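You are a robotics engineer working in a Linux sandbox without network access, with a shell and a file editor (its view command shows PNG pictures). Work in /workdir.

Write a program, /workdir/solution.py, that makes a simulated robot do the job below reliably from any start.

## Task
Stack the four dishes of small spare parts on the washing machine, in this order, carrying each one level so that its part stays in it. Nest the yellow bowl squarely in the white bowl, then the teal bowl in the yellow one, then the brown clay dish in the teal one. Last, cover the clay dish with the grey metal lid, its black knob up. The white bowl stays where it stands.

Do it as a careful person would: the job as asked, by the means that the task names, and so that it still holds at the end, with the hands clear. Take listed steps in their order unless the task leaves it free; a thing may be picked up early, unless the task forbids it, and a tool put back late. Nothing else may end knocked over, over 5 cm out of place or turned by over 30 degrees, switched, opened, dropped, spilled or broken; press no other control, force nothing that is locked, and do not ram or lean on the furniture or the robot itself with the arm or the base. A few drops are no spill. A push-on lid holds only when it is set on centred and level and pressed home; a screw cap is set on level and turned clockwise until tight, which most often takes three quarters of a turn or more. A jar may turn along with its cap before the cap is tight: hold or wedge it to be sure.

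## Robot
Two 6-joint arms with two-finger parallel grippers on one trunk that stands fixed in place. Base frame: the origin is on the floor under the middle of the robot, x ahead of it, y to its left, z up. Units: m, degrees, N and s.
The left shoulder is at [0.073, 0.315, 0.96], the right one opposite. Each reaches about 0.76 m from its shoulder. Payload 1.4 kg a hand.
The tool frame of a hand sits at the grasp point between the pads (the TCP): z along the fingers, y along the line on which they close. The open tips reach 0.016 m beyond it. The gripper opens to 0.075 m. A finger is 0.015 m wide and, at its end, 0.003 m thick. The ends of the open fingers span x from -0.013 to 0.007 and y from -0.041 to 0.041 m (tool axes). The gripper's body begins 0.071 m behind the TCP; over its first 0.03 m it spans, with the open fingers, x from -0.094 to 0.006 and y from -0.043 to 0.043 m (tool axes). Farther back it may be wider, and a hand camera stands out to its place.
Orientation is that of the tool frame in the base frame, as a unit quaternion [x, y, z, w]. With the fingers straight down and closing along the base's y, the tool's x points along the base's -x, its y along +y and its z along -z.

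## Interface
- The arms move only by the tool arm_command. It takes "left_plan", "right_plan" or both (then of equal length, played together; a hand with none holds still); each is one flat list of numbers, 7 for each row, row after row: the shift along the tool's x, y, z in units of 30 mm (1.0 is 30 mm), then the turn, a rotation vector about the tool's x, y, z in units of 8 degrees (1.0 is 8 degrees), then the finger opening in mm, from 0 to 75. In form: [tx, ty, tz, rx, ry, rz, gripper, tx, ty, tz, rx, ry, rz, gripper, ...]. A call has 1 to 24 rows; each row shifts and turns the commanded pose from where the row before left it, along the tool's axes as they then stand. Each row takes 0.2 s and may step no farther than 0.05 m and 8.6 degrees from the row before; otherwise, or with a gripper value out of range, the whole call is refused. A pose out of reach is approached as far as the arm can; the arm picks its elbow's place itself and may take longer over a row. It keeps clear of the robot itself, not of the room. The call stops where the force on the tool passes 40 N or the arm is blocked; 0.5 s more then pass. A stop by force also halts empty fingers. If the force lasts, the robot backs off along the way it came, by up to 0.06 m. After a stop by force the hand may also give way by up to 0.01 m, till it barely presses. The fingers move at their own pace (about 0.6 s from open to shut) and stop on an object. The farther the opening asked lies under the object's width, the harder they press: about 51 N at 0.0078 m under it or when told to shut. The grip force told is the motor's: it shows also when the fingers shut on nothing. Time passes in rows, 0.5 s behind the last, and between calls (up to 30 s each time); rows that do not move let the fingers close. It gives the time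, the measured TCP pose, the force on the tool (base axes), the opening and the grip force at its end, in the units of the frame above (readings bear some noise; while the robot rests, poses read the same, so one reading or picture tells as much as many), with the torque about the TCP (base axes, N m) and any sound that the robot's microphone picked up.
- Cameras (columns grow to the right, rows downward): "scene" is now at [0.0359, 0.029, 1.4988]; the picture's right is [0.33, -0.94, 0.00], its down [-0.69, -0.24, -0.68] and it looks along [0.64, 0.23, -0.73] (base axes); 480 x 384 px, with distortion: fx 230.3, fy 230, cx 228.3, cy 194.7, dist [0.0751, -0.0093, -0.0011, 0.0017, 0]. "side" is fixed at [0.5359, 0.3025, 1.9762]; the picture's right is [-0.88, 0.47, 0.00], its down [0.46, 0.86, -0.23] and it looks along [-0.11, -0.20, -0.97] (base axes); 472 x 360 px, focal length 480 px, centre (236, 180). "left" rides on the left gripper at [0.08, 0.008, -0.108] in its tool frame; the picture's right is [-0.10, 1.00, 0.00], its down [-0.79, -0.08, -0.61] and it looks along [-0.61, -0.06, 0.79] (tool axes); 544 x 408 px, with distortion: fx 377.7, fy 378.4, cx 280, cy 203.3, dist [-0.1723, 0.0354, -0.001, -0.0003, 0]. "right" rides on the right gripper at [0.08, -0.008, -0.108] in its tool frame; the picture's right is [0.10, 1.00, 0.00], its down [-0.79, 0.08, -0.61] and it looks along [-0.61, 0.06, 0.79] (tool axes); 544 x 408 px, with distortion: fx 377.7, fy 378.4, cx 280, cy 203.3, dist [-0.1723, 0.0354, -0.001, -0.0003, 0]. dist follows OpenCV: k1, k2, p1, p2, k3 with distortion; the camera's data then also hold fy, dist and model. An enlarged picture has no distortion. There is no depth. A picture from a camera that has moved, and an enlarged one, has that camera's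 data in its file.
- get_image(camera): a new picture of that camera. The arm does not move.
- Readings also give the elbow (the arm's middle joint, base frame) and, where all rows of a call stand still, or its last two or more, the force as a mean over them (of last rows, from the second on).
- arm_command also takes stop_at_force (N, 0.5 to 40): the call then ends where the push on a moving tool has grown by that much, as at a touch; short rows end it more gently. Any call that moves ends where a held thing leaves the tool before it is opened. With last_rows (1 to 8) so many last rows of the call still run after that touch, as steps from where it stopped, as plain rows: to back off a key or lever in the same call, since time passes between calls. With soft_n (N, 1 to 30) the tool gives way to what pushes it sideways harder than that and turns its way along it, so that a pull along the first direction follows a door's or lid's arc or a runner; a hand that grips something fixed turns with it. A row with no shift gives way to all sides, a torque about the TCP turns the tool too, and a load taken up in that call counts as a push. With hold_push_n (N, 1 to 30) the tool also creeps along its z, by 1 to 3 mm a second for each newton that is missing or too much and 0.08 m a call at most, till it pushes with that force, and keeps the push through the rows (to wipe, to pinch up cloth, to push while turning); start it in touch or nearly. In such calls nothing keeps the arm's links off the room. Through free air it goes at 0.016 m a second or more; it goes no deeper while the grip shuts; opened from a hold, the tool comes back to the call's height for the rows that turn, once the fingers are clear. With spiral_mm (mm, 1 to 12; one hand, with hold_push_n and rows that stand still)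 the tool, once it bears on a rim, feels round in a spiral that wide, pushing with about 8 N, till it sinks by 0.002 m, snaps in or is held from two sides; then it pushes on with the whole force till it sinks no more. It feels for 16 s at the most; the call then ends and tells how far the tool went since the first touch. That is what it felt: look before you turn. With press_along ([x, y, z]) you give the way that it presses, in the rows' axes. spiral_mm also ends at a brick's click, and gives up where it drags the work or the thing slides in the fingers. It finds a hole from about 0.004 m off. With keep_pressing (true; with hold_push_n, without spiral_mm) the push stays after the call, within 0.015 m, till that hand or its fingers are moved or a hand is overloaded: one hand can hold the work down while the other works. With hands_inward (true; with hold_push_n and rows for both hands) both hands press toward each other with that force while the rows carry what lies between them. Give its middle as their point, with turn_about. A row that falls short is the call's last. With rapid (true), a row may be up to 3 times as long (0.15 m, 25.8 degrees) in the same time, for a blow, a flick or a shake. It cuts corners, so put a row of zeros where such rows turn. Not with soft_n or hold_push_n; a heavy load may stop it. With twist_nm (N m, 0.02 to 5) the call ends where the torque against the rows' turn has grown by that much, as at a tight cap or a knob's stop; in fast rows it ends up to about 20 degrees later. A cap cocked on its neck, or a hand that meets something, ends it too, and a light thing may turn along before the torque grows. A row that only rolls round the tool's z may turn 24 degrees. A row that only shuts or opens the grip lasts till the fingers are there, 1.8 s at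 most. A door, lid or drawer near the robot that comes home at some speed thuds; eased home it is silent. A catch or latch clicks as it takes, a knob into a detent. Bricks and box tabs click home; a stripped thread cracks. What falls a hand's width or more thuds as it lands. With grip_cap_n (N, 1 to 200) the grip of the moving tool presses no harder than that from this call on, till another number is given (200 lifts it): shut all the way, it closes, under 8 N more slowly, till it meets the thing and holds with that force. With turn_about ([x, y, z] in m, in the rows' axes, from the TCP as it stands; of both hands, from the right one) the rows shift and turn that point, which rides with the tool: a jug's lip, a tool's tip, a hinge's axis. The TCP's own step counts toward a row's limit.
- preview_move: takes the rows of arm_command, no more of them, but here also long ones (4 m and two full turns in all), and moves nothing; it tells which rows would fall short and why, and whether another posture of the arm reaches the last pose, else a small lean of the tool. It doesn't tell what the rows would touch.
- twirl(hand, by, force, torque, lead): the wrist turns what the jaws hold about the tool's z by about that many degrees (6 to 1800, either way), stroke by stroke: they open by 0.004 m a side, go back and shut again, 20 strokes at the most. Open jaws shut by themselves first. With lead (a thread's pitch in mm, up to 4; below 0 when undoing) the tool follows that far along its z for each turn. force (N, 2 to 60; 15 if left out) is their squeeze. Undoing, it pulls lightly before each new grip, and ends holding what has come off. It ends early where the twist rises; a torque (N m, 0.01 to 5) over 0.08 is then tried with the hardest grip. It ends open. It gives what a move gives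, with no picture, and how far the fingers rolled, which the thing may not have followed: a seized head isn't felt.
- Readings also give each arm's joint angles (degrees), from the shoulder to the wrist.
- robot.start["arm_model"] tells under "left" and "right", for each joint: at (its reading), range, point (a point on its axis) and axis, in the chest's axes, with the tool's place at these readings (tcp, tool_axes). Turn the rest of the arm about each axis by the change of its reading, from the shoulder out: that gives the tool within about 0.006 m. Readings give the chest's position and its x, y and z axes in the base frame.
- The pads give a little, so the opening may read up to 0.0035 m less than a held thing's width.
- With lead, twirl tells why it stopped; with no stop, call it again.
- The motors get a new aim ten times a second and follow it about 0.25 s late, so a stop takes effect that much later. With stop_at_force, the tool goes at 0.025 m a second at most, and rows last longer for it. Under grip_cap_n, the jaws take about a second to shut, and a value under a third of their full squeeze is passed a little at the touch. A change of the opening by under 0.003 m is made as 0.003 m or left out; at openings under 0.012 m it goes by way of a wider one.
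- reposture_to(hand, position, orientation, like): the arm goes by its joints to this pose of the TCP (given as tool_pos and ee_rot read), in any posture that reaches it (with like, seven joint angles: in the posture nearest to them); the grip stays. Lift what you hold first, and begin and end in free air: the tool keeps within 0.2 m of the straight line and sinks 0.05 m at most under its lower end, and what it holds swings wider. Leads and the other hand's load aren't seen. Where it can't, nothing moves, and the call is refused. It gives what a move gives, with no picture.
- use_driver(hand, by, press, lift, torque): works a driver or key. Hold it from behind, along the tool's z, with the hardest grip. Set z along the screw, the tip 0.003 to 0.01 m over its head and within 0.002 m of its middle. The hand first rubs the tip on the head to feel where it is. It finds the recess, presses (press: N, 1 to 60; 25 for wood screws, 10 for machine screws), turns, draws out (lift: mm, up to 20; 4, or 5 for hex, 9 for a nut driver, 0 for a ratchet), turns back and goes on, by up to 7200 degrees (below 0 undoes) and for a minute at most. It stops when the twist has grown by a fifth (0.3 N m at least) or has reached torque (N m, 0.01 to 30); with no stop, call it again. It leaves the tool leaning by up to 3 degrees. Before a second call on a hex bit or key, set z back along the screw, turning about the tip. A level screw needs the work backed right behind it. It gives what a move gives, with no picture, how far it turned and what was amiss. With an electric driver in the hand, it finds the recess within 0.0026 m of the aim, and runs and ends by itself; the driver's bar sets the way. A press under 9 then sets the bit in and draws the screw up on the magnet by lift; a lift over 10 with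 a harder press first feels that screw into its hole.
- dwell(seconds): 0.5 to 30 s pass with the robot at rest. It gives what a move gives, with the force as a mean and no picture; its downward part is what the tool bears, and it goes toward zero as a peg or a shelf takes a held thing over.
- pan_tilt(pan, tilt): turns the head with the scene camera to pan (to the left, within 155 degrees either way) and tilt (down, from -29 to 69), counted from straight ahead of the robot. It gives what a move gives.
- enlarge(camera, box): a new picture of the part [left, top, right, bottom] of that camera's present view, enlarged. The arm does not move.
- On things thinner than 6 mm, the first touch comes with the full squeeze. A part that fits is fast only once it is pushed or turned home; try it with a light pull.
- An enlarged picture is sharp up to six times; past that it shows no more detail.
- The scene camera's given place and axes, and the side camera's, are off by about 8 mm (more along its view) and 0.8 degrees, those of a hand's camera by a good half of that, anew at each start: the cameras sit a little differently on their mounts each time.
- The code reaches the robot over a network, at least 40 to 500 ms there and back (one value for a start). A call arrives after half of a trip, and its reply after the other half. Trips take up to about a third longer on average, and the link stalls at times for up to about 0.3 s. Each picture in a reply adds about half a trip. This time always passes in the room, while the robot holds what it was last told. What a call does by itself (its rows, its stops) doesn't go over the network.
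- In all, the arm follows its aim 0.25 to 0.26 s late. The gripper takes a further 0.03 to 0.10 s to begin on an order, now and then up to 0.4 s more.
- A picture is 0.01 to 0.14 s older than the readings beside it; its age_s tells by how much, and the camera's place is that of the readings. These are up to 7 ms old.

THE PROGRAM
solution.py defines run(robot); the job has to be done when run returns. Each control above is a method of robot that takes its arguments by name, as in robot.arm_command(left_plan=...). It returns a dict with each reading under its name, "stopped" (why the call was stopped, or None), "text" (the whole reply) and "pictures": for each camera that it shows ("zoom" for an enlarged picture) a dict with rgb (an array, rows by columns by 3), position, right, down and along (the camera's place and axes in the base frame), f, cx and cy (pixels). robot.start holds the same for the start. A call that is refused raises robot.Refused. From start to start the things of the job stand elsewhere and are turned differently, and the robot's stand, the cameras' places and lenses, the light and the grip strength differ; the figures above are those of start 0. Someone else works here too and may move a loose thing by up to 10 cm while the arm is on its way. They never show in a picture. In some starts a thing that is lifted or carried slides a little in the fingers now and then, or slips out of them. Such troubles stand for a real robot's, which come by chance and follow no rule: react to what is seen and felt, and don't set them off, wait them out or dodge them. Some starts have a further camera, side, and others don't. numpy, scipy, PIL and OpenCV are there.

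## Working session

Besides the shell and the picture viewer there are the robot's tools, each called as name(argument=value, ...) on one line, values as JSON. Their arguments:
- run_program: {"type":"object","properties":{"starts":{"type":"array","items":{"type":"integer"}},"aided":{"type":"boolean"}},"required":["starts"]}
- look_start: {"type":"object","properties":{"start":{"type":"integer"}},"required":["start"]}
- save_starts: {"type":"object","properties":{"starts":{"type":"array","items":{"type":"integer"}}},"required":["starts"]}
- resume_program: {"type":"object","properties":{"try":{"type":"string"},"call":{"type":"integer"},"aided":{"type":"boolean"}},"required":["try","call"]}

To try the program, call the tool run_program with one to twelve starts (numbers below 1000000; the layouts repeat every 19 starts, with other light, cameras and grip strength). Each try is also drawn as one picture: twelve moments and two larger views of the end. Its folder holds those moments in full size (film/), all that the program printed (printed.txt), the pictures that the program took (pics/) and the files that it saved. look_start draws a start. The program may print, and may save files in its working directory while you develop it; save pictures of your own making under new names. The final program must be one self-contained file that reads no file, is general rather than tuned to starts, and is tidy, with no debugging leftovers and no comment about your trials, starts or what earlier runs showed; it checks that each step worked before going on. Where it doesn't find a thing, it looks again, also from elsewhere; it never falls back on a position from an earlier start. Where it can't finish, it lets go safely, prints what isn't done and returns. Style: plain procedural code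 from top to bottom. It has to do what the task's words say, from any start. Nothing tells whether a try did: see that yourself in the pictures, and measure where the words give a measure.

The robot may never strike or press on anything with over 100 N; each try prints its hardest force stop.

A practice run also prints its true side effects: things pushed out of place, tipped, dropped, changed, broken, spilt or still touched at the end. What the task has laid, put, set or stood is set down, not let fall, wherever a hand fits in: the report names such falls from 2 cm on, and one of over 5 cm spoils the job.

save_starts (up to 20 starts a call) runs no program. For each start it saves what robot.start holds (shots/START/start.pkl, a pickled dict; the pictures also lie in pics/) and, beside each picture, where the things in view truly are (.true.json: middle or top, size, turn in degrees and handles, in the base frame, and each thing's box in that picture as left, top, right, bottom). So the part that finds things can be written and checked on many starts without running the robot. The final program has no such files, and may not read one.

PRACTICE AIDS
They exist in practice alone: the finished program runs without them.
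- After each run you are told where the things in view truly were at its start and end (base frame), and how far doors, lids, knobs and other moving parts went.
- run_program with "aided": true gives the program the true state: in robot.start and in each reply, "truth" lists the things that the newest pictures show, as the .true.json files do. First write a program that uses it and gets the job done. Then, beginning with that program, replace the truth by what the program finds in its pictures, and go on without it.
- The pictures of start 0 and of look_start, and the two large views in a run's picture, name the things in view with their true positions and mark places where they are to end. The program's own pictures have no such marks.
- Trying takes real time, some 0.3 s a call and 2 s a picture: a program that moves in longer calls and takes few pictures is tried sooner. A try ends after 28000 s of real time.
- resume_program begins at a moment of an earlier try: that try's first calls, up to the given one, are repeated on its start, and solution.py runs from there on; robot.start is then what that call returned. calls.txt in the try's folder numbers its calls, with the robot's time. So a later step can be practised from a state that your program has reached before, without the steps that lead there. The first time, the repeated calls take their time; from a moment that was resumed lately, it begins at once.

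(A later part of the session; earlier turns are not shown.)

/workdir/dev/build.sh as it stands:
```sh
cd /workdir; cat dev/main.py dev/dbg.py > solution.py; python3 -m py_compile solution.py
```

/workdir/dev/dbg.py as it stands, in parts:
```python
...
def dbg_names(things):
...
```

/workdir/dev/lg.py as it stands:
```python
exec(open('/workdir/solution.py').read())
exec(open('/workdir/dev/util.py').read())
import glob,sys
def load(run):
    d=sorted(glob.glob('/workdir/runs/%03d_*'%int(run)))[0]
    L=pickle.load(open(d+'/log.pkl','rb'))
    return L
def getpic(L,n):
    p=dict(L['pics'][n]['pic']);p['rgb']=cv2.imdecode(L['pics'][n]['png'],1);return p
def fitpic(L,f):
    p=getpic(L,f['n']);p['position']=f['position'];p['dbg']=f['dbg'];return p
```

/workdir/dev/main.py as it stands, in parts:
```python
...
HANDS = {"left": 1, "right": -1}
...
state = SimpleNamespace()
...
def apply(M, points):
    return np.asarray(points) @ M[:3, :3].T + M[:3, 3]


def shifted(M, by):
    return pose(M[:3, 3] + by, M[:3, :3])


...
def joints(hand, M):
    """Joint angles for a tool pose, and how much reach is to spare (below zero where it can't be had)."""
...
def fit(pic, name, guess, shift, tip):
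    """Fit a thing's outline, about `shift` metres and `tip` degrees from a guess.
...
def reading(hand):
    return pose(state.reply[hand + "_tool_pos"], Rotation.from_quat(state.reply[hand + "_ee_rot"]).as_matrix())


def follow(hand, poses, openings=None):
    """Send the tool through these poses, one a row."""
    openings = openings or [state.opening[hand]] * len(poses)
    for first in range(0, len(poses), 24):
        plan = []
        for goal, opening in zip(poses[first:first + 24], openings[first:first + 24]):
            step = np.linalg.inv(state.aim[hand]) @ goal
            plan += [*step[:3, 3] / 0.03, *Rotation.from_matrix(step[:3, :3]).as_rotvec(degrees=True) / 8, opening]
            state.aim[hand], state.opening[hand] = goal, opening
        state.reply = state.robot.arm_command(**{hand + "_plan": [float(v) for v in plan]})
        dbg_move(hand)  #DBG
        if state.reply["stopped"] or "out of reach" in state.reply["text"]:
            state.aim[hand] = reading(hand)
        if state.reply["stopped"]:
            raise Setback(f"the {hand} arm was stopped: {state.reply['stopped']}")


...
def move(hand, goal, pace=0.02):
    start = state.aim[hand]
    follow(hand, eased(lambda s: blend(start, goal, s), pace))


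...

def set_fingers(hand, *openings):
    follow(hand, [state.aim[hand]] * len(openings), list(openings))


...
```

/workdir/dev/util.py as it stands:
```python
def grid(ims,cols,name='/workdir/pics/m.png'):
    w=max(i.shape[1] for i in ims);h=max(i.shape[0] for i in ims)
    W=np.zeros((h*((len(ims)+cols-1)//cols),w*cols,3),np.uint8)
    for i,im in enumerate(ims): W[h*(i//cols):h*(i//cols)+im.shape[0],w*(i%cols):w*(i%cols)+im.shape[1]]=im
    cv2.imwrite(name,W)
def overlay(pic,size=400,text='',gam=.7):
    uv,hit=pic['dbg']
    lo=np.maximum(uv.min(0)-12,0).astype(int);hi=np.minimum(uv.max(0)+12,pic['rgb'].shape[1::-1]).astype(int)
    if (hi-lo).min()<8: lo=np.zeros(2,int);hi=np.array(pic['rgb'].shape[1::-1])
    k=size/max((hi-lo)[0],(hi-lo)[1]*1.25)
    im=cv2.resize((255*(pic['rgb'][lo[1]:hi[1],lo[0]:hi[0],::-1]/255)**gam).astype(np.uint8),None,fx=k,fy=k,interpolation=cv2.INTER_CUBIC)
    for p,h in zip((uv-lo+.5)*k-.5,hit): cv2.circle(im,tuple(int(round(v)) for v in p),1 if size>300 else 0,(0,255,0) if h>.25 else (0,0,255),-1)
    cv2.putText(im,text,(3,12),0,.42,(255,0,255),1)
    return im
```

resume_program(try="007_start0", call=34, aided=true)

```text
start 0: the program ran to its end; ended at 50 s after 17 calls; force stops 0; side effects: mill bowl is still touched; picture: runs/009_start0/film.png
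truly, at the start (base frame, m): plastic bowl middle [0.45, 0.314, 0.883], turned 90.0 degrees; breakfast bowl top [0.51, 0.114, 0.855], turned 90.0 degrees; plastic bowl middle [0.63, -0.076, 0.883], turned 90.0 degrees; mill bowl top [0.45, 0.314, 0.855], turned 90.0 degrees; clay bowl middle [0.63, 0.294, 0.878], turned 90.0 degrees; fruit bowl top [0.63, -0.076, 0.855], turned 90.0 degrees; pot lid middle [0.45, -0.096, 0.873], turned 90.0 degrees; tumble dryer power button middle [0.334, 0.62, 0.76], slid to -0.0 (shut 0.0, open 0.002); tumble dryer start button middle [0.334, 0.515, 0.76], slid to -0.0 (shut 0.0, open 0.002); clothes peg middle [0.416, 0.624, 0.855], turned 53.0 degrees; arm of a yellow peg middle [0.426, 0.619, 0.855], turned to -0.0 degrees (shut 0.0, open 22.0); clothes peg middle [0.433, 0.52, 0.855], turned 121.0 degrees; arm of a red peg middle [0.441, 0.527, 0.855], turned to -0.0 degrees (shut 0.0, open 22.0); clothes peg middle [0.456, 0.58, 0.855], turned 113.0 degrees; arm of a blue peg middle [0.465, 0.586, 0.855], turned to -0.0 degrees (shut 0.0, open 22.0); arm of a pink peg middle [0.415, 0.732, 0.855], turned to -0.0 degrees (shut 0.0, open 22.0)
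truly, at the end (base frame, m): plastic bowl middle [0.455, 0.323, 0.96], turned 105.0 degrees; breakfast bowl top [0.51, 0.114, 0.855], turned 90.0 degrees; plastic bowl middle [0.63, -0.076, 0.883], turned 90.0 degrees; mill bowl top [0.453, 0.321, 0.932], turned 105.0 degrees; clay bowl middle [0.63, 0.294, 0.878], turned 90.0 degrees; fruit bowl top [0.63, -0.076, 0.855], turned 90.0 degrees; pot lid middle [0.45, -0.096, 0.873], turned 90.0 degrees; coat button middle [0.479, 0.325, 0.933], turned -178.0 degrees; clothes peg middle [0.433, 0.52, 0.855], turned 121.0 degrees; arm of a red peg middle [0.441, 0.527, 0.855], turned to -0.0 degrees (shut 0.0, open 22.0); washing machine soap drawer middle [0.437, 0.316, 0.77], slid to 0.0 (shut 0.0, open 0.2); arm of a yellow peg middle [0.532, 0.521, 0.855], turned to -0.0 degrees (shut 0.0, open 22.0); clothes peg middle [0.529, 0.532, 0.855], turned 4.0 degrees; clothes peg middle [0.456, 0.58, 0.855], turned 113.0 degrees; arm of a blue peg middle [0.465, 0.586, 0.855], turned to -0.0 degrees (shut 0.0, open 22.0); thread reel middle [0.63, 0.294, 0.871], turned 90.0 degrees
truly, parts that move: tumble dryer power button slides from 0 (shut) to 2 (open) mm: -0 at the start, -0 to -0 on the way, -0 at the end; tumble dryer start button slides from 0 (shut) to 2 (open) mm: -0 at the start, -0 to -0 on the way, -0 at the end; arm of a yellow peg turns from 0 (shut) to 22 (open) degrees: -0 at the start, -0 to -0 on the way, -0 at the end; arm of a red peg turns from 0 (shut) to 22 (open) degrees: -0 at the start, -0 to -0 on the way, -0 at the end; arm of a blue peg turns from 0 (shut) to 22 (open) degrees: -0 at the start, -0 to -0 on the way, -0 at the end; arm of a pink peg turns from 0 (shut) to 22 (open) degrees: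 -0 at the start, -0 to -0 on the way, -0 at the end; washing machine soap drawer slides from 0 (shut) to 200 (open) mm: 0 at the start, 0 to 0 on the way, 0 at the end; arm of a green peg turns from 0 (shut) to 22 (open) degrees: -0 at the start, -0 to -0 on the way, -0 at the end
.....................................................................................................................................................................................................................................................................................................................................................................................................................................................................................................................................................................................................................................................................................................................................................................................................................................................................................................................................................................................................................................................................................................................................................................................................................................................................................................................................................................................................................................................................................................................................................................................................................................................................................................................................................................................................................................................................................................................................................................................................................................................................................................................................................................................................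..............................................................................................................................................................................................................................................................................................................................................................................................
```

```bash
cd /workdir && cut -c1-220 runs/009_start0/printed.txt | grep -v '^\.\.\.\.'
```

```text
start 38.2 (array([  5.,   7., -27.]), 6, 119.0, [0.455, 0.321, 0.898], 6, 104.0, [0.856, 0.94]) [ 26. -61.  39.] 0.0021 [1.4, -0.3, -3.2]
0 38.9 (array([  2.,  14., -24.]), 11, 121.0, [0.456, 0.321, 0.903], 6, 105.0, [0.86, 0.946]) [ 25. -62.  39.] 0.0026 [-1.3, 0.0, -4.2]
1 39.7 (array([ 29.,   3., -26.]), 11, -178.0, [0.455, 0.321, 0.904], 5, 105.0, [0.863, 0.945]) [ 27. -61.  40.] 0.0021 [-1.7, -1.5, -3.9]
2 40.4 (array([ 28.,   3., -25.]), 10, -178.0, [0.455, 0.321, 0.908], 5, 105.0, [0.867, 0.95]) [ 27. -61.  41.] 0.0021 [1.3, 1.0, -3.8]
3 41.2 (array([ 28.,   2., -26.]), 9, -178.0, [0.455, 0.322, 0.912], 5, 105.0, [0.871, 0.953]) [ 26. -60.  41.] 0.0021 [0.8, 0.1, -2.7]
4 42.0 (array([ 27.,   2., -26.]), 9, -178.0, [0.456, 0.322, 0.916], 5, 105.0, [0.875, 0.957]) [ 27. -61.  41.] 0.0021 [0.6, -1.2, -3.0]
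5 42.7 (array([ 27.,   2., -26.]), 8, -178.0, [0.455, 0.322, 0.92], 5, 105.0, [0.879, 0.961]) [ 27. -61.  41.] 0.0021 [1.1, 0.2, -4.3]
6 43.5 (array([ 27.,   2., -26.]), 8, -178.0, [0.455, 0.322, 0.924], 5, 105.0, [0.883, 0.965]) [ 27. -60.  41.] 0.0021 [0.6, 0.2, -3.4]
7 44.2 (array([ 27.,   3., -26.]), 7, -178.0, [0.456, 0.322, 0.928], 5, 105.0, [0.887, 0.969]) [ 27. -61.  41.] 0.0021 [0.3, -0.3, -2.6]
8 45.0 (array([ 27.,   3., -26.]), 7, -179.0, [0.455, 0.322, 0.932], 5, 105.0, [0.891, 0.973]) [ 27. -60.  40.] 0.0021 [0.5, 0.5, -3.0]
9 45.7 (array([ 26.,   3., -26.]), 6, -179.0, [0.455, 0.322, 0.935], 5, 105.0, [0.894, 0.976]) [ 27. -60.  41.] 0.0021 [0.4, 0.9, -3.1]
10 46.5 (array([ 25.,   3., -27.]), 6, -179.0, [0.456, 0.322, 0.94], 5, 105.0, [0.899, 0.981]) [ 26. -61.  41.] 0.0021 [0.8, -0.9, -3.1]
11 47.2 (array([ 25.,   2., -26.]), 5, -179.0, [0.455, 0.322, 0.944], 5, 105.0, [0.903, 0.985]) [ 27. -61.  41.] 0.0021 [-2.4, -1.7, -4.4]
12 48.0 (array([ 24.,   2., -28.]), 5, -178.0, [0.455, 0.322, 0.948], 5, 105.0, [0.907, 0.989]) [ 27. -60.  40.] 0.0021 [-1.5, -0.5, -4.2]
13 48.8 (array([ 24.,   2., -27.]), 5, -178.0, [0.455, 0.322, 0.952], 5, 105.0, [0.911, 0.993]) [ 27. -61.  41.] 0.0021 [0.9, -0.6, -2.1]
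14 49.5 (array([ 24.,   2., -27.]), 5, -178.0, [0.455, 0.322, 0.956], 5, 105.0, [0.915, 0.997]) [ 27. -61.  41.] 0.0021 [0.4, -1.3, -3.6]
15 50.3 (array([ 24.,   2., -27.]), 5, -178.0, [0.455, 0.323, 0.96], 5, 105.0, [0.919, 1.001]) [ 27. -60.  41.] 0.0021 [-0.2, -1.3, -3.3]
```

```bash
cd /workdir && cat > dev/play.py <<'E'
exec(open('/workdir/dev/lg.py').read())
L=load(sys.argv[1]);prev={}
np.set_printoptions(precision=2,suppress=True,linewidth=200,sign='+',floatmode='fixed')
for m in L['moves']:
    h=m['hand'];a=joints(h,m['aim'])[0];r=joints(h,m['read'])[0]
    if h in prev and float(sys.argv[2])<m['t']<float(sys.argv[3]): print('%6.1f'%m['t'],h[0],'dcmd',np.clip(a-prev[h][0],-9.99,9.99),'dread',np.clip(r-prev[h][1],-9.99,9.99),'lag',a-r)
    prev[h]=a,r
E
python3 dev/play.py 7 20 62; python3 dev/play.py 7 165 190
```

```text
  21.1 l dcmd [-0.00 -8.80 +9.99 +2.34 +9.87 -9.99] dread [-0.06 -8.82 +9.99 +1.75 +9.65 -9.99] lag [+0.12 -0.30 +0.22 +0.32 +0.07 -0.26]
  22.7 l dcmd [+0.00 -0.75 +9.99 -9.99 -0.00 +0.00] dread [-0.00 -0.94 +9.99 -9.99 +0.11 -0.21] lag [+0.12 -0.10 +0.08 -0.25 -0.04 -0.04]
  24.4 l dcmd [+2.56 +7.29 +1.03 -9.99 -2.74 +1.57] dread [+2.42 +6.74 +0.96 -9.99 -2.51 +1.21] lag [+0.26 +0.46 +0.15 -0.35 -0.27 +0.32]
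  25.4 l dcmd [+0.15 +0.55 +0.05 -0.08 -0.23 +0.39] dread [+0.05 +0.77 +0.24 -0.32 -0.18 +0.51] lag [+0.36 +0.23 -0.04 -0.12 -0.31 +0.19]
  26.4 l dcmd [+0.11 -0.23 -0.18 +0.24 -0.05 -0.12] dread [+0.16 -0.04 -0.04 +0.06 -0.10 +0.12] lag [+0.31 +0.03 -0.18 +0.06 -0.26 -0.05]
  27.3 l dcmd [-0.05 -0.20 -0.14 +0.17 +0.05 -0.25] dread [+0.19 +0.07 -0.13 +0.17 -0.27 -0.15] lag [+0.07 -0.24 -0.19 +0.07 +0.06 -0.14]
  28.3 l dcmd [-0.24 -0.27 -0.01 +0.01 +0.33 -0.09] dread [-0.12 -0.09 +0.10 -0.12 +0.16 +0.06] lag [-0.05 -0.42 -0.30 +0.19 +0.23 -0.30]
  29.4 l dcmd [+0.00 +0.00 +0.00 +0.00 +0.00 +0.00] dread [-0.08 +0.01 -0.04 +0.05 +0.09 -0.16] lag [+0.03 -0.43 -0.26 +0.14 +0.15 -0.13]
  31.0 l dcmd [+1.44 +8.37 +0.95 -9.79 -0.60 +0.87] dread [+1.18 +7.38 +0.76 -9.70 -0.35 +0.58] lag [+0.28 +0.55 -0.07 +0.06 -0.10 +0.16]
  31.9 l dcmd [+0.25 +1.08 +0.06 -0.05 -0.23 +0.30] dread [+0.21 +0.98 +0.28 -0.16 +0.01 +0.40] lag [+0.32 +0.66 -0.30 +0.17 -0.33 +0.05]
  33.0 l dcmd [+0.51 +0.24 +0.28 -0.77 -0.45 -0.14] dread [+0.59 +0.32 +0.13 -0.61 -0.57 -0.01] lag [+0.25 +0.57 -0.14 +0.01 -0.21 -0.08]
  35.1 l dcmd [+0.00 +0.00 +0.00 +0.00 +0.00 +0.00] dread [+0.06 +0.19 -0.07 -0.24 -0.14 +0.01] lag [+0.19 +0.37 -0.07 +0.25 -0.07 -0.10]
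  36.8 l dcmd [+0.00 -1.95 -4.21 +6.16 +0.00 +0.00] dread [-0.05 -0.96 -3.51 +6.41 +0.08 -0.06] lag [+0.24 -0.62 -0.77 +0.00 -0.16 -0.03]
  39.6 l dcmd [-9.06 -6.22 -8.36 +9.27 +6.27 -0.14] dread [-8.61 -6.30 -8.44 +9.46 +5.64 -0.23] lag [-0.20 -0.53 -0.70 -0.18 +0.47 +0.06]
  44.3 l dcmd [-9.99 +9.99 -9.99 +2.80 +3.12 -1.14] dread [-9.99 +9.99 -9.99 +2.96 +3.76 -1.02] lag [-0.04 +0.24 -0.48 -0.35 -0.18 -0.06]
  45.3 l dcmd [-0.03 +0.81 -0.01 +0.07 -0.54 -0.34] dread [-0.02 +0.67 -0.07 +0.03 -0.46 -0.16] lag [-0.06 +0.38 -0.42 -0.30 -0.25 -0.24]
  46.6 l dcmd [+0.47 -2.42 +4.74 -4.42 -1.60 -0.63] dread [+0.20 -1.10 +3.91 -3.42 -1.46 -0.43] lag [+0.21 -0.95 +0.41 -1.30 -0.38 -0.45]
  47.6 l dcmd [+0.27 -1.29 +0.78 -0.97 -0.14 -0.20] dread [+0.12 -1.25 +0.86 -1.29 -0.08 -0.37] lag [+0.37 -0.98 +0.33 -0.98 -0.45 -0.29]
  48.5 l dcmd [+0.16 -0.07 -0.06 +0.34 -0.07 +0.17] dread [+0.13 -0.22 +0.21 +0.03 +0.05 +0.02] lag [+0.40 -0.84 +0.05 -0.67 -0.57 -0.14]
  51.7 l dcmd [+0.28 +1.89 +9.99 -9.99 -0.14 +0.37] dread [+0.35 +0.76 +9.99 -9.99 -0.17 +0.12] lag [+0.33 +0.29 +0.04 -0.64 -0.54 +0.10]
  52.6 l dcmd [-0.07 +1.29 -0.21 +0.06 +0.05 +0.25] dread [-0.02 +1.36 +0.12 -0.22 -0.05 +0.10] lag [+0.27 +0.22 -0.29 -0.36 -0.44 +0.25]
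  53.6 l dcmd [-0.05 -0.07 -0.32 +0.27 +0.09 +0.15] dread [-0.03 -0.03 -0.03 -0.05 +0.03 +0.36] lag [+0.25 +0.18 -0.58 -0.04 -0.39 +0.04]
  54.7 l dcmd [-0.15 +0.37 +0.62 -0.66 +0.20 -0.27] dread [-0.10 +0.20 +0.13 -0.22 -0.01 +0.01] lag [+0.20 +0.35 -0.09 -0.48 -0.18 -0.24]
  55.7 l dcmd [-0.05 +0.18 +0.48 -0.44 +0.20 -0.28] dread [+0.06 +0.19 +0.09 -0.12 +0.10 -0.42] lag [+0.09 +0.35 +0.31 -0.79 -0.07 -0.10]
  56.6 l dcmd [-0.11 -0.00 +0.40 -0.32 +0.10 +0.14] dread [-0.08 +0.10 +0.11 -0.22 +0.02 +0.05] lag [+0.07 +0.24 +0.59 -0.89 +0.02 -0.01]
  57.8 l dcmd [-0.10 +0.46 +0.66 -0.78 +0.11 -0.01] dread [-0.16 -0.05 +0.84 -1.16 +0.08 +0.04] lag [+0.12 +0.75 +0.41 -0.51 +0.05 -0.07]
  58.7 l dcmd [+0.05 +0.51 -0.18 +0.38 +0.03 -0.05] dread [+0.12 +0.11 -0.03 -0.02 -0.18 -0.09] lag [+0.05 +1.16 +0.26 -0.11 +0.26 -0.04]
  59.7 l dcmd [-0.07 +0.41 -0.15 +0.39 +0.21 +0.03] dread [-0.07 -0.01 +0.09 -0.13 +0.18 +0.02] lag [+0.05 +1.58 +0.02 +0.41 +0.29 -0.02]
 167.2 l dcmd [-4.93 -7.55 -9.99 +9.99 +1.02 -0.54] dread [-4.60 -6.52 -9.99 +9.99 +1.45 +0.05] lag [-0.09 -1.41 -2.02 -1.47 -0.49 -0.70]
 171.6 l dcmd [-9.99 -9.99 +9.99 -9.40 -0.31 +0.49] dread [-9.99 -9.99 +9.99 -8.21 -0.23 +0.48] lag [-0.02 -1.65 -0.54 -2.66 -0.57 -0.69]
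 172.6 l dcmd [-0.20 -0.31 +0.87 -1.19 +0.08 -0.25] dread [-0.08 -0.59 +1.29 -1.27 -0.03 +0.06] lag [-0.14 -1.37 -0.96 -2.58 -0.47 -0.99]
 173.5 l dcmd [-0.08 +0.25 -0.29 +0.17 +0.09 -0.19] dread [-0.08 +0.08 -0.11 +0.14 +0.02 -0.08] lag [-0.14 -1.20 -1.14 -2.55 -0.40 -1.10]
 174.7 l dcmd [+0.06 -0.10 +0.28 +0.46 -0.93 -0.92] dread [-0.06 -0.07 +0.11 +0.07 -0.29 -0.92] lag [-0.01 -1.24 -0.97 -2.16 -1.04 -1.09]
 175.6 l dcmd [+0.11 -0.10 +0.04 +0.11 -0.58 -0.04] dread [+0.02 +0.06 -0.07 +0.05 -0.36 -0.11] lag [+0.08 -1.39 -0.86 -2.10 -1.25 -1.02]
 176.6 l dcmd [+0.07 -0.12 +0.08 +0.04 -0.18 +0.08] dread [+0.00 -0.07 +0.09 -0.02 -0.00 +0.00] lag [+0.14 -1.44 -0.86 -2.05 -1.43 -0.94]
 178.7 l dcmd [+0.10 -0.55 +7.83 -7.25 -0.14 -0.03] dread [+0.21 -0.54 +7.60 -6.75 -0.60 -0.03] lag [+0.03 -1.45 -0.64 -2.55 -0.98 -0.93]
 179.7 l dcmd [-0.08 +0.23 -0.07 -0.30 +0.36 +0.06] dread [-0.03 +0.02 +0.05 -0.06 +0.02 -0.02] lag [-0.02 -1.24 -0.76 -2.79 -0.64 -0.85]
 180.6 l dcmd [-0.04 +0.17 -0.08 -0.15 +0.25 +0.06] dread [-0.14 +0.13 -0.15 -0.03 +0.23 -0.05] lag [+0.08 -1.20 -0.69 -2.91 -0.61 -0.74]
 181.8 l dcmd [+0.29 +0.21 +1.67 -2.09 -0.12 +0.21] dread [+0.17 -0.03 +1.18 -1.84 -0.12 +0.16] lag [+0.20 -0.96 -0.20 -3.16 -0.62 -0.69]
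 182.8 l dcmd [+0.12 +0.06 +0.29 -0.66 -0.08 -0.07] dread [+0.02 -0.05 +0.33 -0.56 -0.04 +0.02] lag [+0.29 -0.85 -0.24 -3.26 -0.66 -0.78]
 183.7 l dcmd [+0.08 +0.09 -0.04 -0.06 -0.04 -0.07] dread [+0.06 -0.00 +0.05 -0.05 -0.04 +0.05] lag [+0.31 -0.75 -0.33 -3.27 -0.66 -0.90]
 184.8 l dcmd [+0.21 +0.19 +0.85 -0.92 -0.15 +0.04] dread [+0.13 -0.32 +1.00 -1.39 -0.20 +0.09] lag [+0.39 -0.24 -0.47 -2.80 -0.60 -0.95]
 185.8 l dcmd [+0.11 +0.41 -0.20 +0.09 -0.01 -0.15] dread [+0.11 +0.07 -0.05 +0.05 -0.17 -0.09] lag [+0.39 +0.10 -0.62 -2.75 -0.45 -1.01]
 186.8 l dcmd [+0.00 +0.35 -0.15 +0.04 +0.15 -0.05] dread [+0.01 +0.10 -0.11 +0.12 -0.00 -0.12] lag [+0.38 +0.35 -0.65 -2.83 -0.30 -0.94]
 188.3 l dcmd [+0.00 +0.00 +0.00 +0.00 +0.00 +0.00] dread [+0.12 -0.05 +0.12 -2.31 -0.14 -0.71] lag [+0.25 +0.40 -0.77 -0.52 -0.16 -0.23]
```

```bash
cd /workdir && python3 - <<'E'
s=open('dev/main.py').read()
s=s.replace('''def follow(hand, poses, openings=None):''','''def follow(hand, poses, openings=None, **options):''')
s=s.replace('''[float(v) for v in plan]})''','''[float(v) for v in plan]}, **options)''')
s=s.replace('''def set_fingers(hand, *openings):
    follow(hand, [state.aim[hand]] * len(openings), list(openings))''','''def set_fingers(hand, *openings, **options):
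    follow(hand, [state.aim[hand]] * len(openings), list(openings), **options)''')
open('dev/main.py','w').write(s)
E
cat > dev/exp1.py <<'E'

def plain_run(robot):
    state.robot, state.reply = robot, robot.dwell(seconds=0.5)
    state.aim = {hand: reading(hand) for hand in HANDS}
    state.opening = {"left": 45, "right": 75}
    state.mount = {}
    h = "left"
    def rep(tag):
        t = dbg_names(state.reply.get("truth"))
        b, y = t.get("button"), t.get("yellow")
        print(tag, state.reply["time_s"], b and y and ((np.subtract(b["centre"], y["centre"]) * 1000).round(), b["tilt"], b["yaw"], y["centre"], y["tilt"], y["yaw"]),
              y and (apply(np.linalg.inv(reading(h)), y["centre"]) * 1000).round(), state.reply["left_grip_width"], state.reply["left_finger_force"])
    rep("start")
    for o in (36, 30, 24, 20.5, 17, 13.5, 10, 6.5, 3.2):
        set_fingers(h, o)
        rep(o)
    set_fingers(h, 0, 0, grip_cap_n=12)
    rep(0)
    for k in range(16):
        follow(h, [shifted(state.aim[h], (0, 0, 0.005))])
        rep(k)
    for d in ((0.04, -0.06, 0), (-0.04, 0.06, 0)):
        move(h, shifted(state.aim[h], d), 0.015)
        rep(d)
E
cat dev/main.py dev/dbg.py dev/exp1.py > solution.py
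```

```text
(no output)
```

resume_program(try="007_start0", call=30, aided=true)

```text
start 0: the program ran to its end; ended at 61 s after 29 calls; force stops 0; side effects: mill bowl is still touched; picture: runs/010_start0/film.png
truly, at the start (base frame, m): plastic bowl middle [0.45, 0.314, 0.883], turned 90.0 degrees; breakfast bowl top [0.51, 0.114, 0.855], turned 90.0 degrees; plastic bowl middle [0.63, -0.076, 0.883], turned 90.0 degrees; mill bowl top [0.45, 0.314, 0.855], turned 90.0 degrees; clay bowl middle [0.63, 0.294, 0.878], turned 90.0 degrees; fruit bowl top [0.63, -0.076, 0.855], turned 90.0 degrees; pot lid middle [0.45, -0.096, 0.873], turned 90.0 degrees; tumble dryer power button middle [0.334, 0.62, 0.76], slid to -0.0 (shut 0.0, open 0.002); tumble dryer start button middle [0.334, 0.515, 0.76], slid to -0.0 (shut 0.0, open 0.002); clothes peg middle [0.416, 0.624, 0.855], turned 53.0 degrees; arm of a yellow peg middle [0.426, 0.619, 0.855], turned to -0.0 degrees (shut 0.0, open 22.0); clothes peg middle [0.433, 0.52, 0.855], turned 121.0 degrees; arm of a red peg middle [0.441, 0.527, 0.855], turned to -0.0 degrees (shut 0.0, open 22.0); clothes peg middle [0.456, 0.58, 0.855], turned 113.0 degrees; arm of a blue peg middle [0.465, 0.586, 0.855], turned to -0.0 degrees (shut 0.0, open 22.0); arm of a pink peg middle [0.415, 0.732, 0.855], turned to -0.0 degrees (shut 0.0, open 22.0)
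truly, at the end (base frame, m): plastic bowl middle [0.455, 0.322, 0.949], turned 105.0 degrees; breakfast bowl top [0.51, 0.114, 0.855], turned 90.0 degrees; plastic bowl middle [0.63, -0.076, 0.883], turned 90.0 degrees; mill bowl top [0.455, 0.321, 0.921], turned 105.0 degrees; clay bowl middle [0.63, 0.294, 0.878], turned 90.0 degrees; fruit bowl top [0.63, -0.076, 0.855], turned 90.0 degrees; pot lid middle [0.45, -0.096, 0.873], turned 90.0 degrees; coat button middle [0.447, 0.313, 0.923], turned 94.0 degrees; clothes peg middle [0.433, 0.52, 0.855], turned 121.0 degrees; arm of a red peg middle [0.441, 0.527, 0.855], turned to -0.0 degrees (shut 0.0, open 22.0); washing machine soap drawer middle [0.437, 0.316, 0.77], slid to 0.0 (shut 0.0, open 0.2); clothes peg middle [0.456, 0.58, 0.855], turned 113.0 degrees; arm of a blue peg middle [0.465, 0.586, 0.855], turned to -0.0 degrees (shut 0.0, open 22.0); thread reel middle [0.63, 0.294, 0.871], turned 90.0 degrees; arm of a green peg middle [0.521, 0.571, 0.855], turned to -0.0 degrees (shut 0.0, open 22.0); clothes peg middle [0.524, 0.581, 0.855], turned -28.0 degrees
truly, parts that move: tumble dryer power button slides from 0 (shut) to 2 (open) mm: -0 at the start, -0 to -0 on the way, -0 at the end; tumble dryer start button slides from 0 (shut) to 2 (open) mm: -0 at the start, -0 to -0 on the way, -0 at the end; arm of a yellow peg turns from 0 (shut) to 22 (open) degrees: -0 at the start, -0 to -0 on the way, -0 at the end; arm of a red peg turns from 0 (shut) to 22 (open) degrees: -0 at the start, -0 to -0 on the way, -0 at the end; arm of a blue peg turns from 0 (shut) to 22 (open) degrees: -0 at the start, -0 to -0 on the way, -0 at the end; arm of a pink peg turns from 0 (shut) to 22 (open) degrees: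 -0 at the start, -0 to -0 on the way, -0 at the end; washing machine start button slides from 0 (shut) to 2 (open) mm: -0 at the start, -0 to -0 on the way, -0 at the end; arm of a green peg turns from 0 (shut) to 22 (open) degrees: -0 at the start, -0 to -0 on the way, -0 at the end
..................................................................................................................................................................................................................................................................................................................................................................................................................................................................................................................................................................................................................................................................................................................................................................................................................................................................................................................................................................................................................................................................................................................................................................................................................................................................................................................................................................................................................................................................................................................................................................................................................................................................................................................................................................................................................................................................................................................................................................................................................................................................................................................................................................................................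.................................................................................................................................................................................................................................................................................................................................................................................................
```

```bash
cd /workdir && cut -c1-220 runs/010_start0/printed.txt | grep -v '^\.\.\.\.'
```

```text
start 34.1 (array([  0.,   0., -26.]), 0, 90.0, [0.45, 0.314, 0.883], 0, 90.0) [ 37. -63.  32.] 0.045 0.0
36 35.0 (array([  0.,   0., -26.]), 0, 90.0, [0.45, 0.314, 0.883], 0, 90.0) [ 36. -63.  32.] 0.0359 0.2
30 35.8 (array([  0.,   0., -26.]), 0, 90.0, [0.45, 0.314, 0.883], 0, 90.0) [ 37. -62.  32.] 0.0299 0.0
24 36.8 (array([  0.,   0., -26.]), 0, 90.0, [0.45, 0.314, 0.883], 0, 90.0) [ 38. -62.  32.] 0.0239 0.1
20.5 38.0 (array([  0.,   0., -26.]), 0, 90.0, [0.45, 0.314, 0.883], 0, 90.0) [ 38. -62.  32.] 0.02 0.1
17 38.8 (array([  0.,   0., -26.]), 0, 90.0, [0.45, 0.314, 0.883], 0, 90.0) [ 38. -62.  32.] 0.0169 0.1
13.5 40.0 (array([  0.,   0., -26.]), 0, 90.0, [0.45, 0.314, 0.883], 0, 90.0) [ 37. -62.  32.] 0.014 0.1
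10 40.8 (array([  0.,   0., -26.]), 0, 91.0, [0.449, 0.317, 0.883], 0, 91.0) [ 37. -59.  32.] 0.0099 0.1
6.5 42.0 (array([ -2.,  -3., -26.]), 0, 110.0, [0.463, 0.326, 0.883], 0, 111.0) [ 24. -59.  43.] 0.0057 0.1
3.2 43.5 (array([ -7.,  -8., -26.]), 1, 94.0, [0.457, 0.321, 0.884], 1, 105.0) [ 28. -60.  37.] 0.0031 1.6
0 44.6 (array([ -8.,  -9., -26.]), 2, 94.0, [0.457, 0.321, 0.884], 2, 105.0) [ 28. -61.  37.] 0.0026 12.0
0 45.4 (array([ -7.,  -9., -26.]), 2, 94.0, [0.456, 0.321, 0.884], 2, 105.0) [ 28. -60.  37.] 0.0026 11.6
1 46.2 (array([ -8.,  -9., -26.]), 2, 94.0, [0.453, 0.32, 0.884], 2, 105.0) [ 28. -60.  37.] 0.0026 12.1
2 46.9 (array([ -8.,  -9., -25.]), 2, 94.0, [0.451, 0.32, 0.887], 2, 105.0) [ 28. -60.  37.] 0.0026 11.7
3 47.7 (array([ -8.,  -9., -26.]), 2, 94.0, [0.453, 0.32, 0.893], 2, 105.0) [ 28. -61.  37.] 0.0026 11.9
4 48.4 (array([ -8.,  -9., -26.]), 2, 94.0, [0.453, 0.32, 0.898], 2, 105.0) [ 28. -61.  37.] 0.0026 12.1
5 49.2 (array([ -8.,  -8., -26.]), 2, 94.0, [0.453, 0.32, 0.902], 2, 105.0) [ 28. -60.  37.] 0.0026 12.4
6 49.9 (array([ -8.,  -8., -26.]), 2, 94.0, [0.453, 0.32, 0.907], 2, 105.0) [ 29. -61.  37.] 0.0026 11.3
7 50.7 (array([ -9.,  -9., -26.]), 2, 94.0, [0.454, 0.321, 0.912], 2, 105.0) [ 28. -60.  38.] 0.0026 12.1
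8 51.5 (array([ -8.,  -9., -25.]), 1, 94.0, [0.453, 0.321, 0.917], 1, 105.0) [ 28. -60.  37.] 0.0026 12.3
9 52.2 (array([ -8.,  -9., -26.]), 1, 94.0, [0.453, 0.321, 0.922], 1, 105.0) [ 28. -60.  37.] 0.0026 11.9
10 53.0 (array([ -8.,  -9., -26.]), 1, 94.0, [0.453, 0.321, 0.928], 1, 105.0) [ 28. -60.  37.] 0.0026 11.9
11 53.7 (array([ -8.,  -9., -26.]), 1, 94.0, [0.453, 0.321, 0.932], 1, 105.0) [ 28. -61.  37.] 0.0026 11.8
12 54.5 (array([ -9.,  -9., -26.]), 1, 94.0, [0.453, 0.321, 0.936], 1, 105.0) [ 28. -60.  37.] 0.0026 11.8
13 55.2 (array([ -8.,  -9., -26.]), 1, 94.0, [0.454, 0.321, 0.942], 1, 105.0) [ 28. -61.  37.] 0.0026 12.2
14 56.0 (array([ -8.,  -8., -26.]), 1, 94.0, [0.454, 0.321, 0.947], 1, 105.0) [ 28. -61.  37.] 0.0026 11.3
15 56.7 (array([ -8.,  -8., -26.]), 1, 94.0, [0.454, 0.321, 0.952], 1, 105.0) [ 28. -61.  37.] 0.0026 12.3
(0.04, -0.06, 0) 58.9 (array([ -8.,  -8., -26.]), 1, 94.0, [0.494, 0.267, 0.952], 1, 105.0) [ 31. -57.  43.] 0.0023 10.8
(-0.04, 0.06, 0) 61.1 (array([ -8.,  -9., -26.]), 1, 94.0, [0.455, 0.322, 0.949], 1, 105.0) [ 33. -59.  43.] 0.0023 10.4
```

```bash
cd /workdir && sh dev/build.sh && cat > dev/t3.py <<'E'
exec(open('/workdir/dev/lg.py').read())
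import time
L=load(7);W=[f for f in L['fits'] if f['name']=='white'][0]['M'];ims=[]
for n in (14,15,19,26,31,38,43,50):
    p=getpic(L,n);out=[]
    for d in ((0,0,0),(.03,0,0),(0,.04,0),(-.05,-.05,0)):
        t=time.time()
        M,m,db=fit(p,'white',shifted(W,d),np.array([.006,.006,.0005]),.2)
        out.append('%s %.2f'%(((M[:3,3]-W[:3,3])*1000).round(1),m))
        if not any(d): ims.append(overlay(p,300,str(n)))
    print(n,*out,round(time.time()-t,2))
grid(ims,4)
E
python3 dev/t3.py
```

```text
14 [16.8  2.6  0.1] 0.36 [17.   2.6 -0.1] 0.37 [-2.6 34.6 -0. ] 0.18 [-52.7 -48.1  -0. ] 0.20 0.06
15 [16.9  2.6  0.1] 0.38 [17.1  2.6 -0.1] 0.40 [-3.1 36.6 -0. ] 0.16 [-62.9 -55.6  -0.1] 0.23 0.06
19 [ 0.3 -0.3 -0.1] 0.60 [14.9  0.7 -0.2] 0.56 [ 8.5 28.4  0. ] 0.15 [-52.2 -54.2   0. ] 0.15 0.06
26 [21.2 -0.3  0.1] 0.48 [21.4 -0.3 -0. ] 0.47 [14.  30.3  0.2] 0.20 [-56.4 -42.8  -0. ] 0.23 0.05
31 [ 0.3 -0.1 -0.1] 0.53 [44.6 10.8  0.2] 0.60 [ 9.1 44.1  0.1] 0.18 [-49.9 -41.8  -0. ] 0.12 0.05
38 [14.1  0.5  0. ] 0.39 [38.   7.1  0.1] 0.49 [ 4.4 32.8 -0.1] 0.21 [-53.5 -54.4  -0. ] 0.20 0.05
43 [16.   3.6  0.1] 0.44 [38.4  6.3  0.1] 0.44 [ 8.6 34.   0. ] 0.19 [-60.  -53.6  -0. ] 0.24 0.05
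50 [ 2.6 -2.5  0. ] 0.22 [40.4  8.3  0.1] 0.26 [ 3.2 44.6  0. ] 0.09 [-67.4 -56.9  -0.1] 0.32 0.05
```

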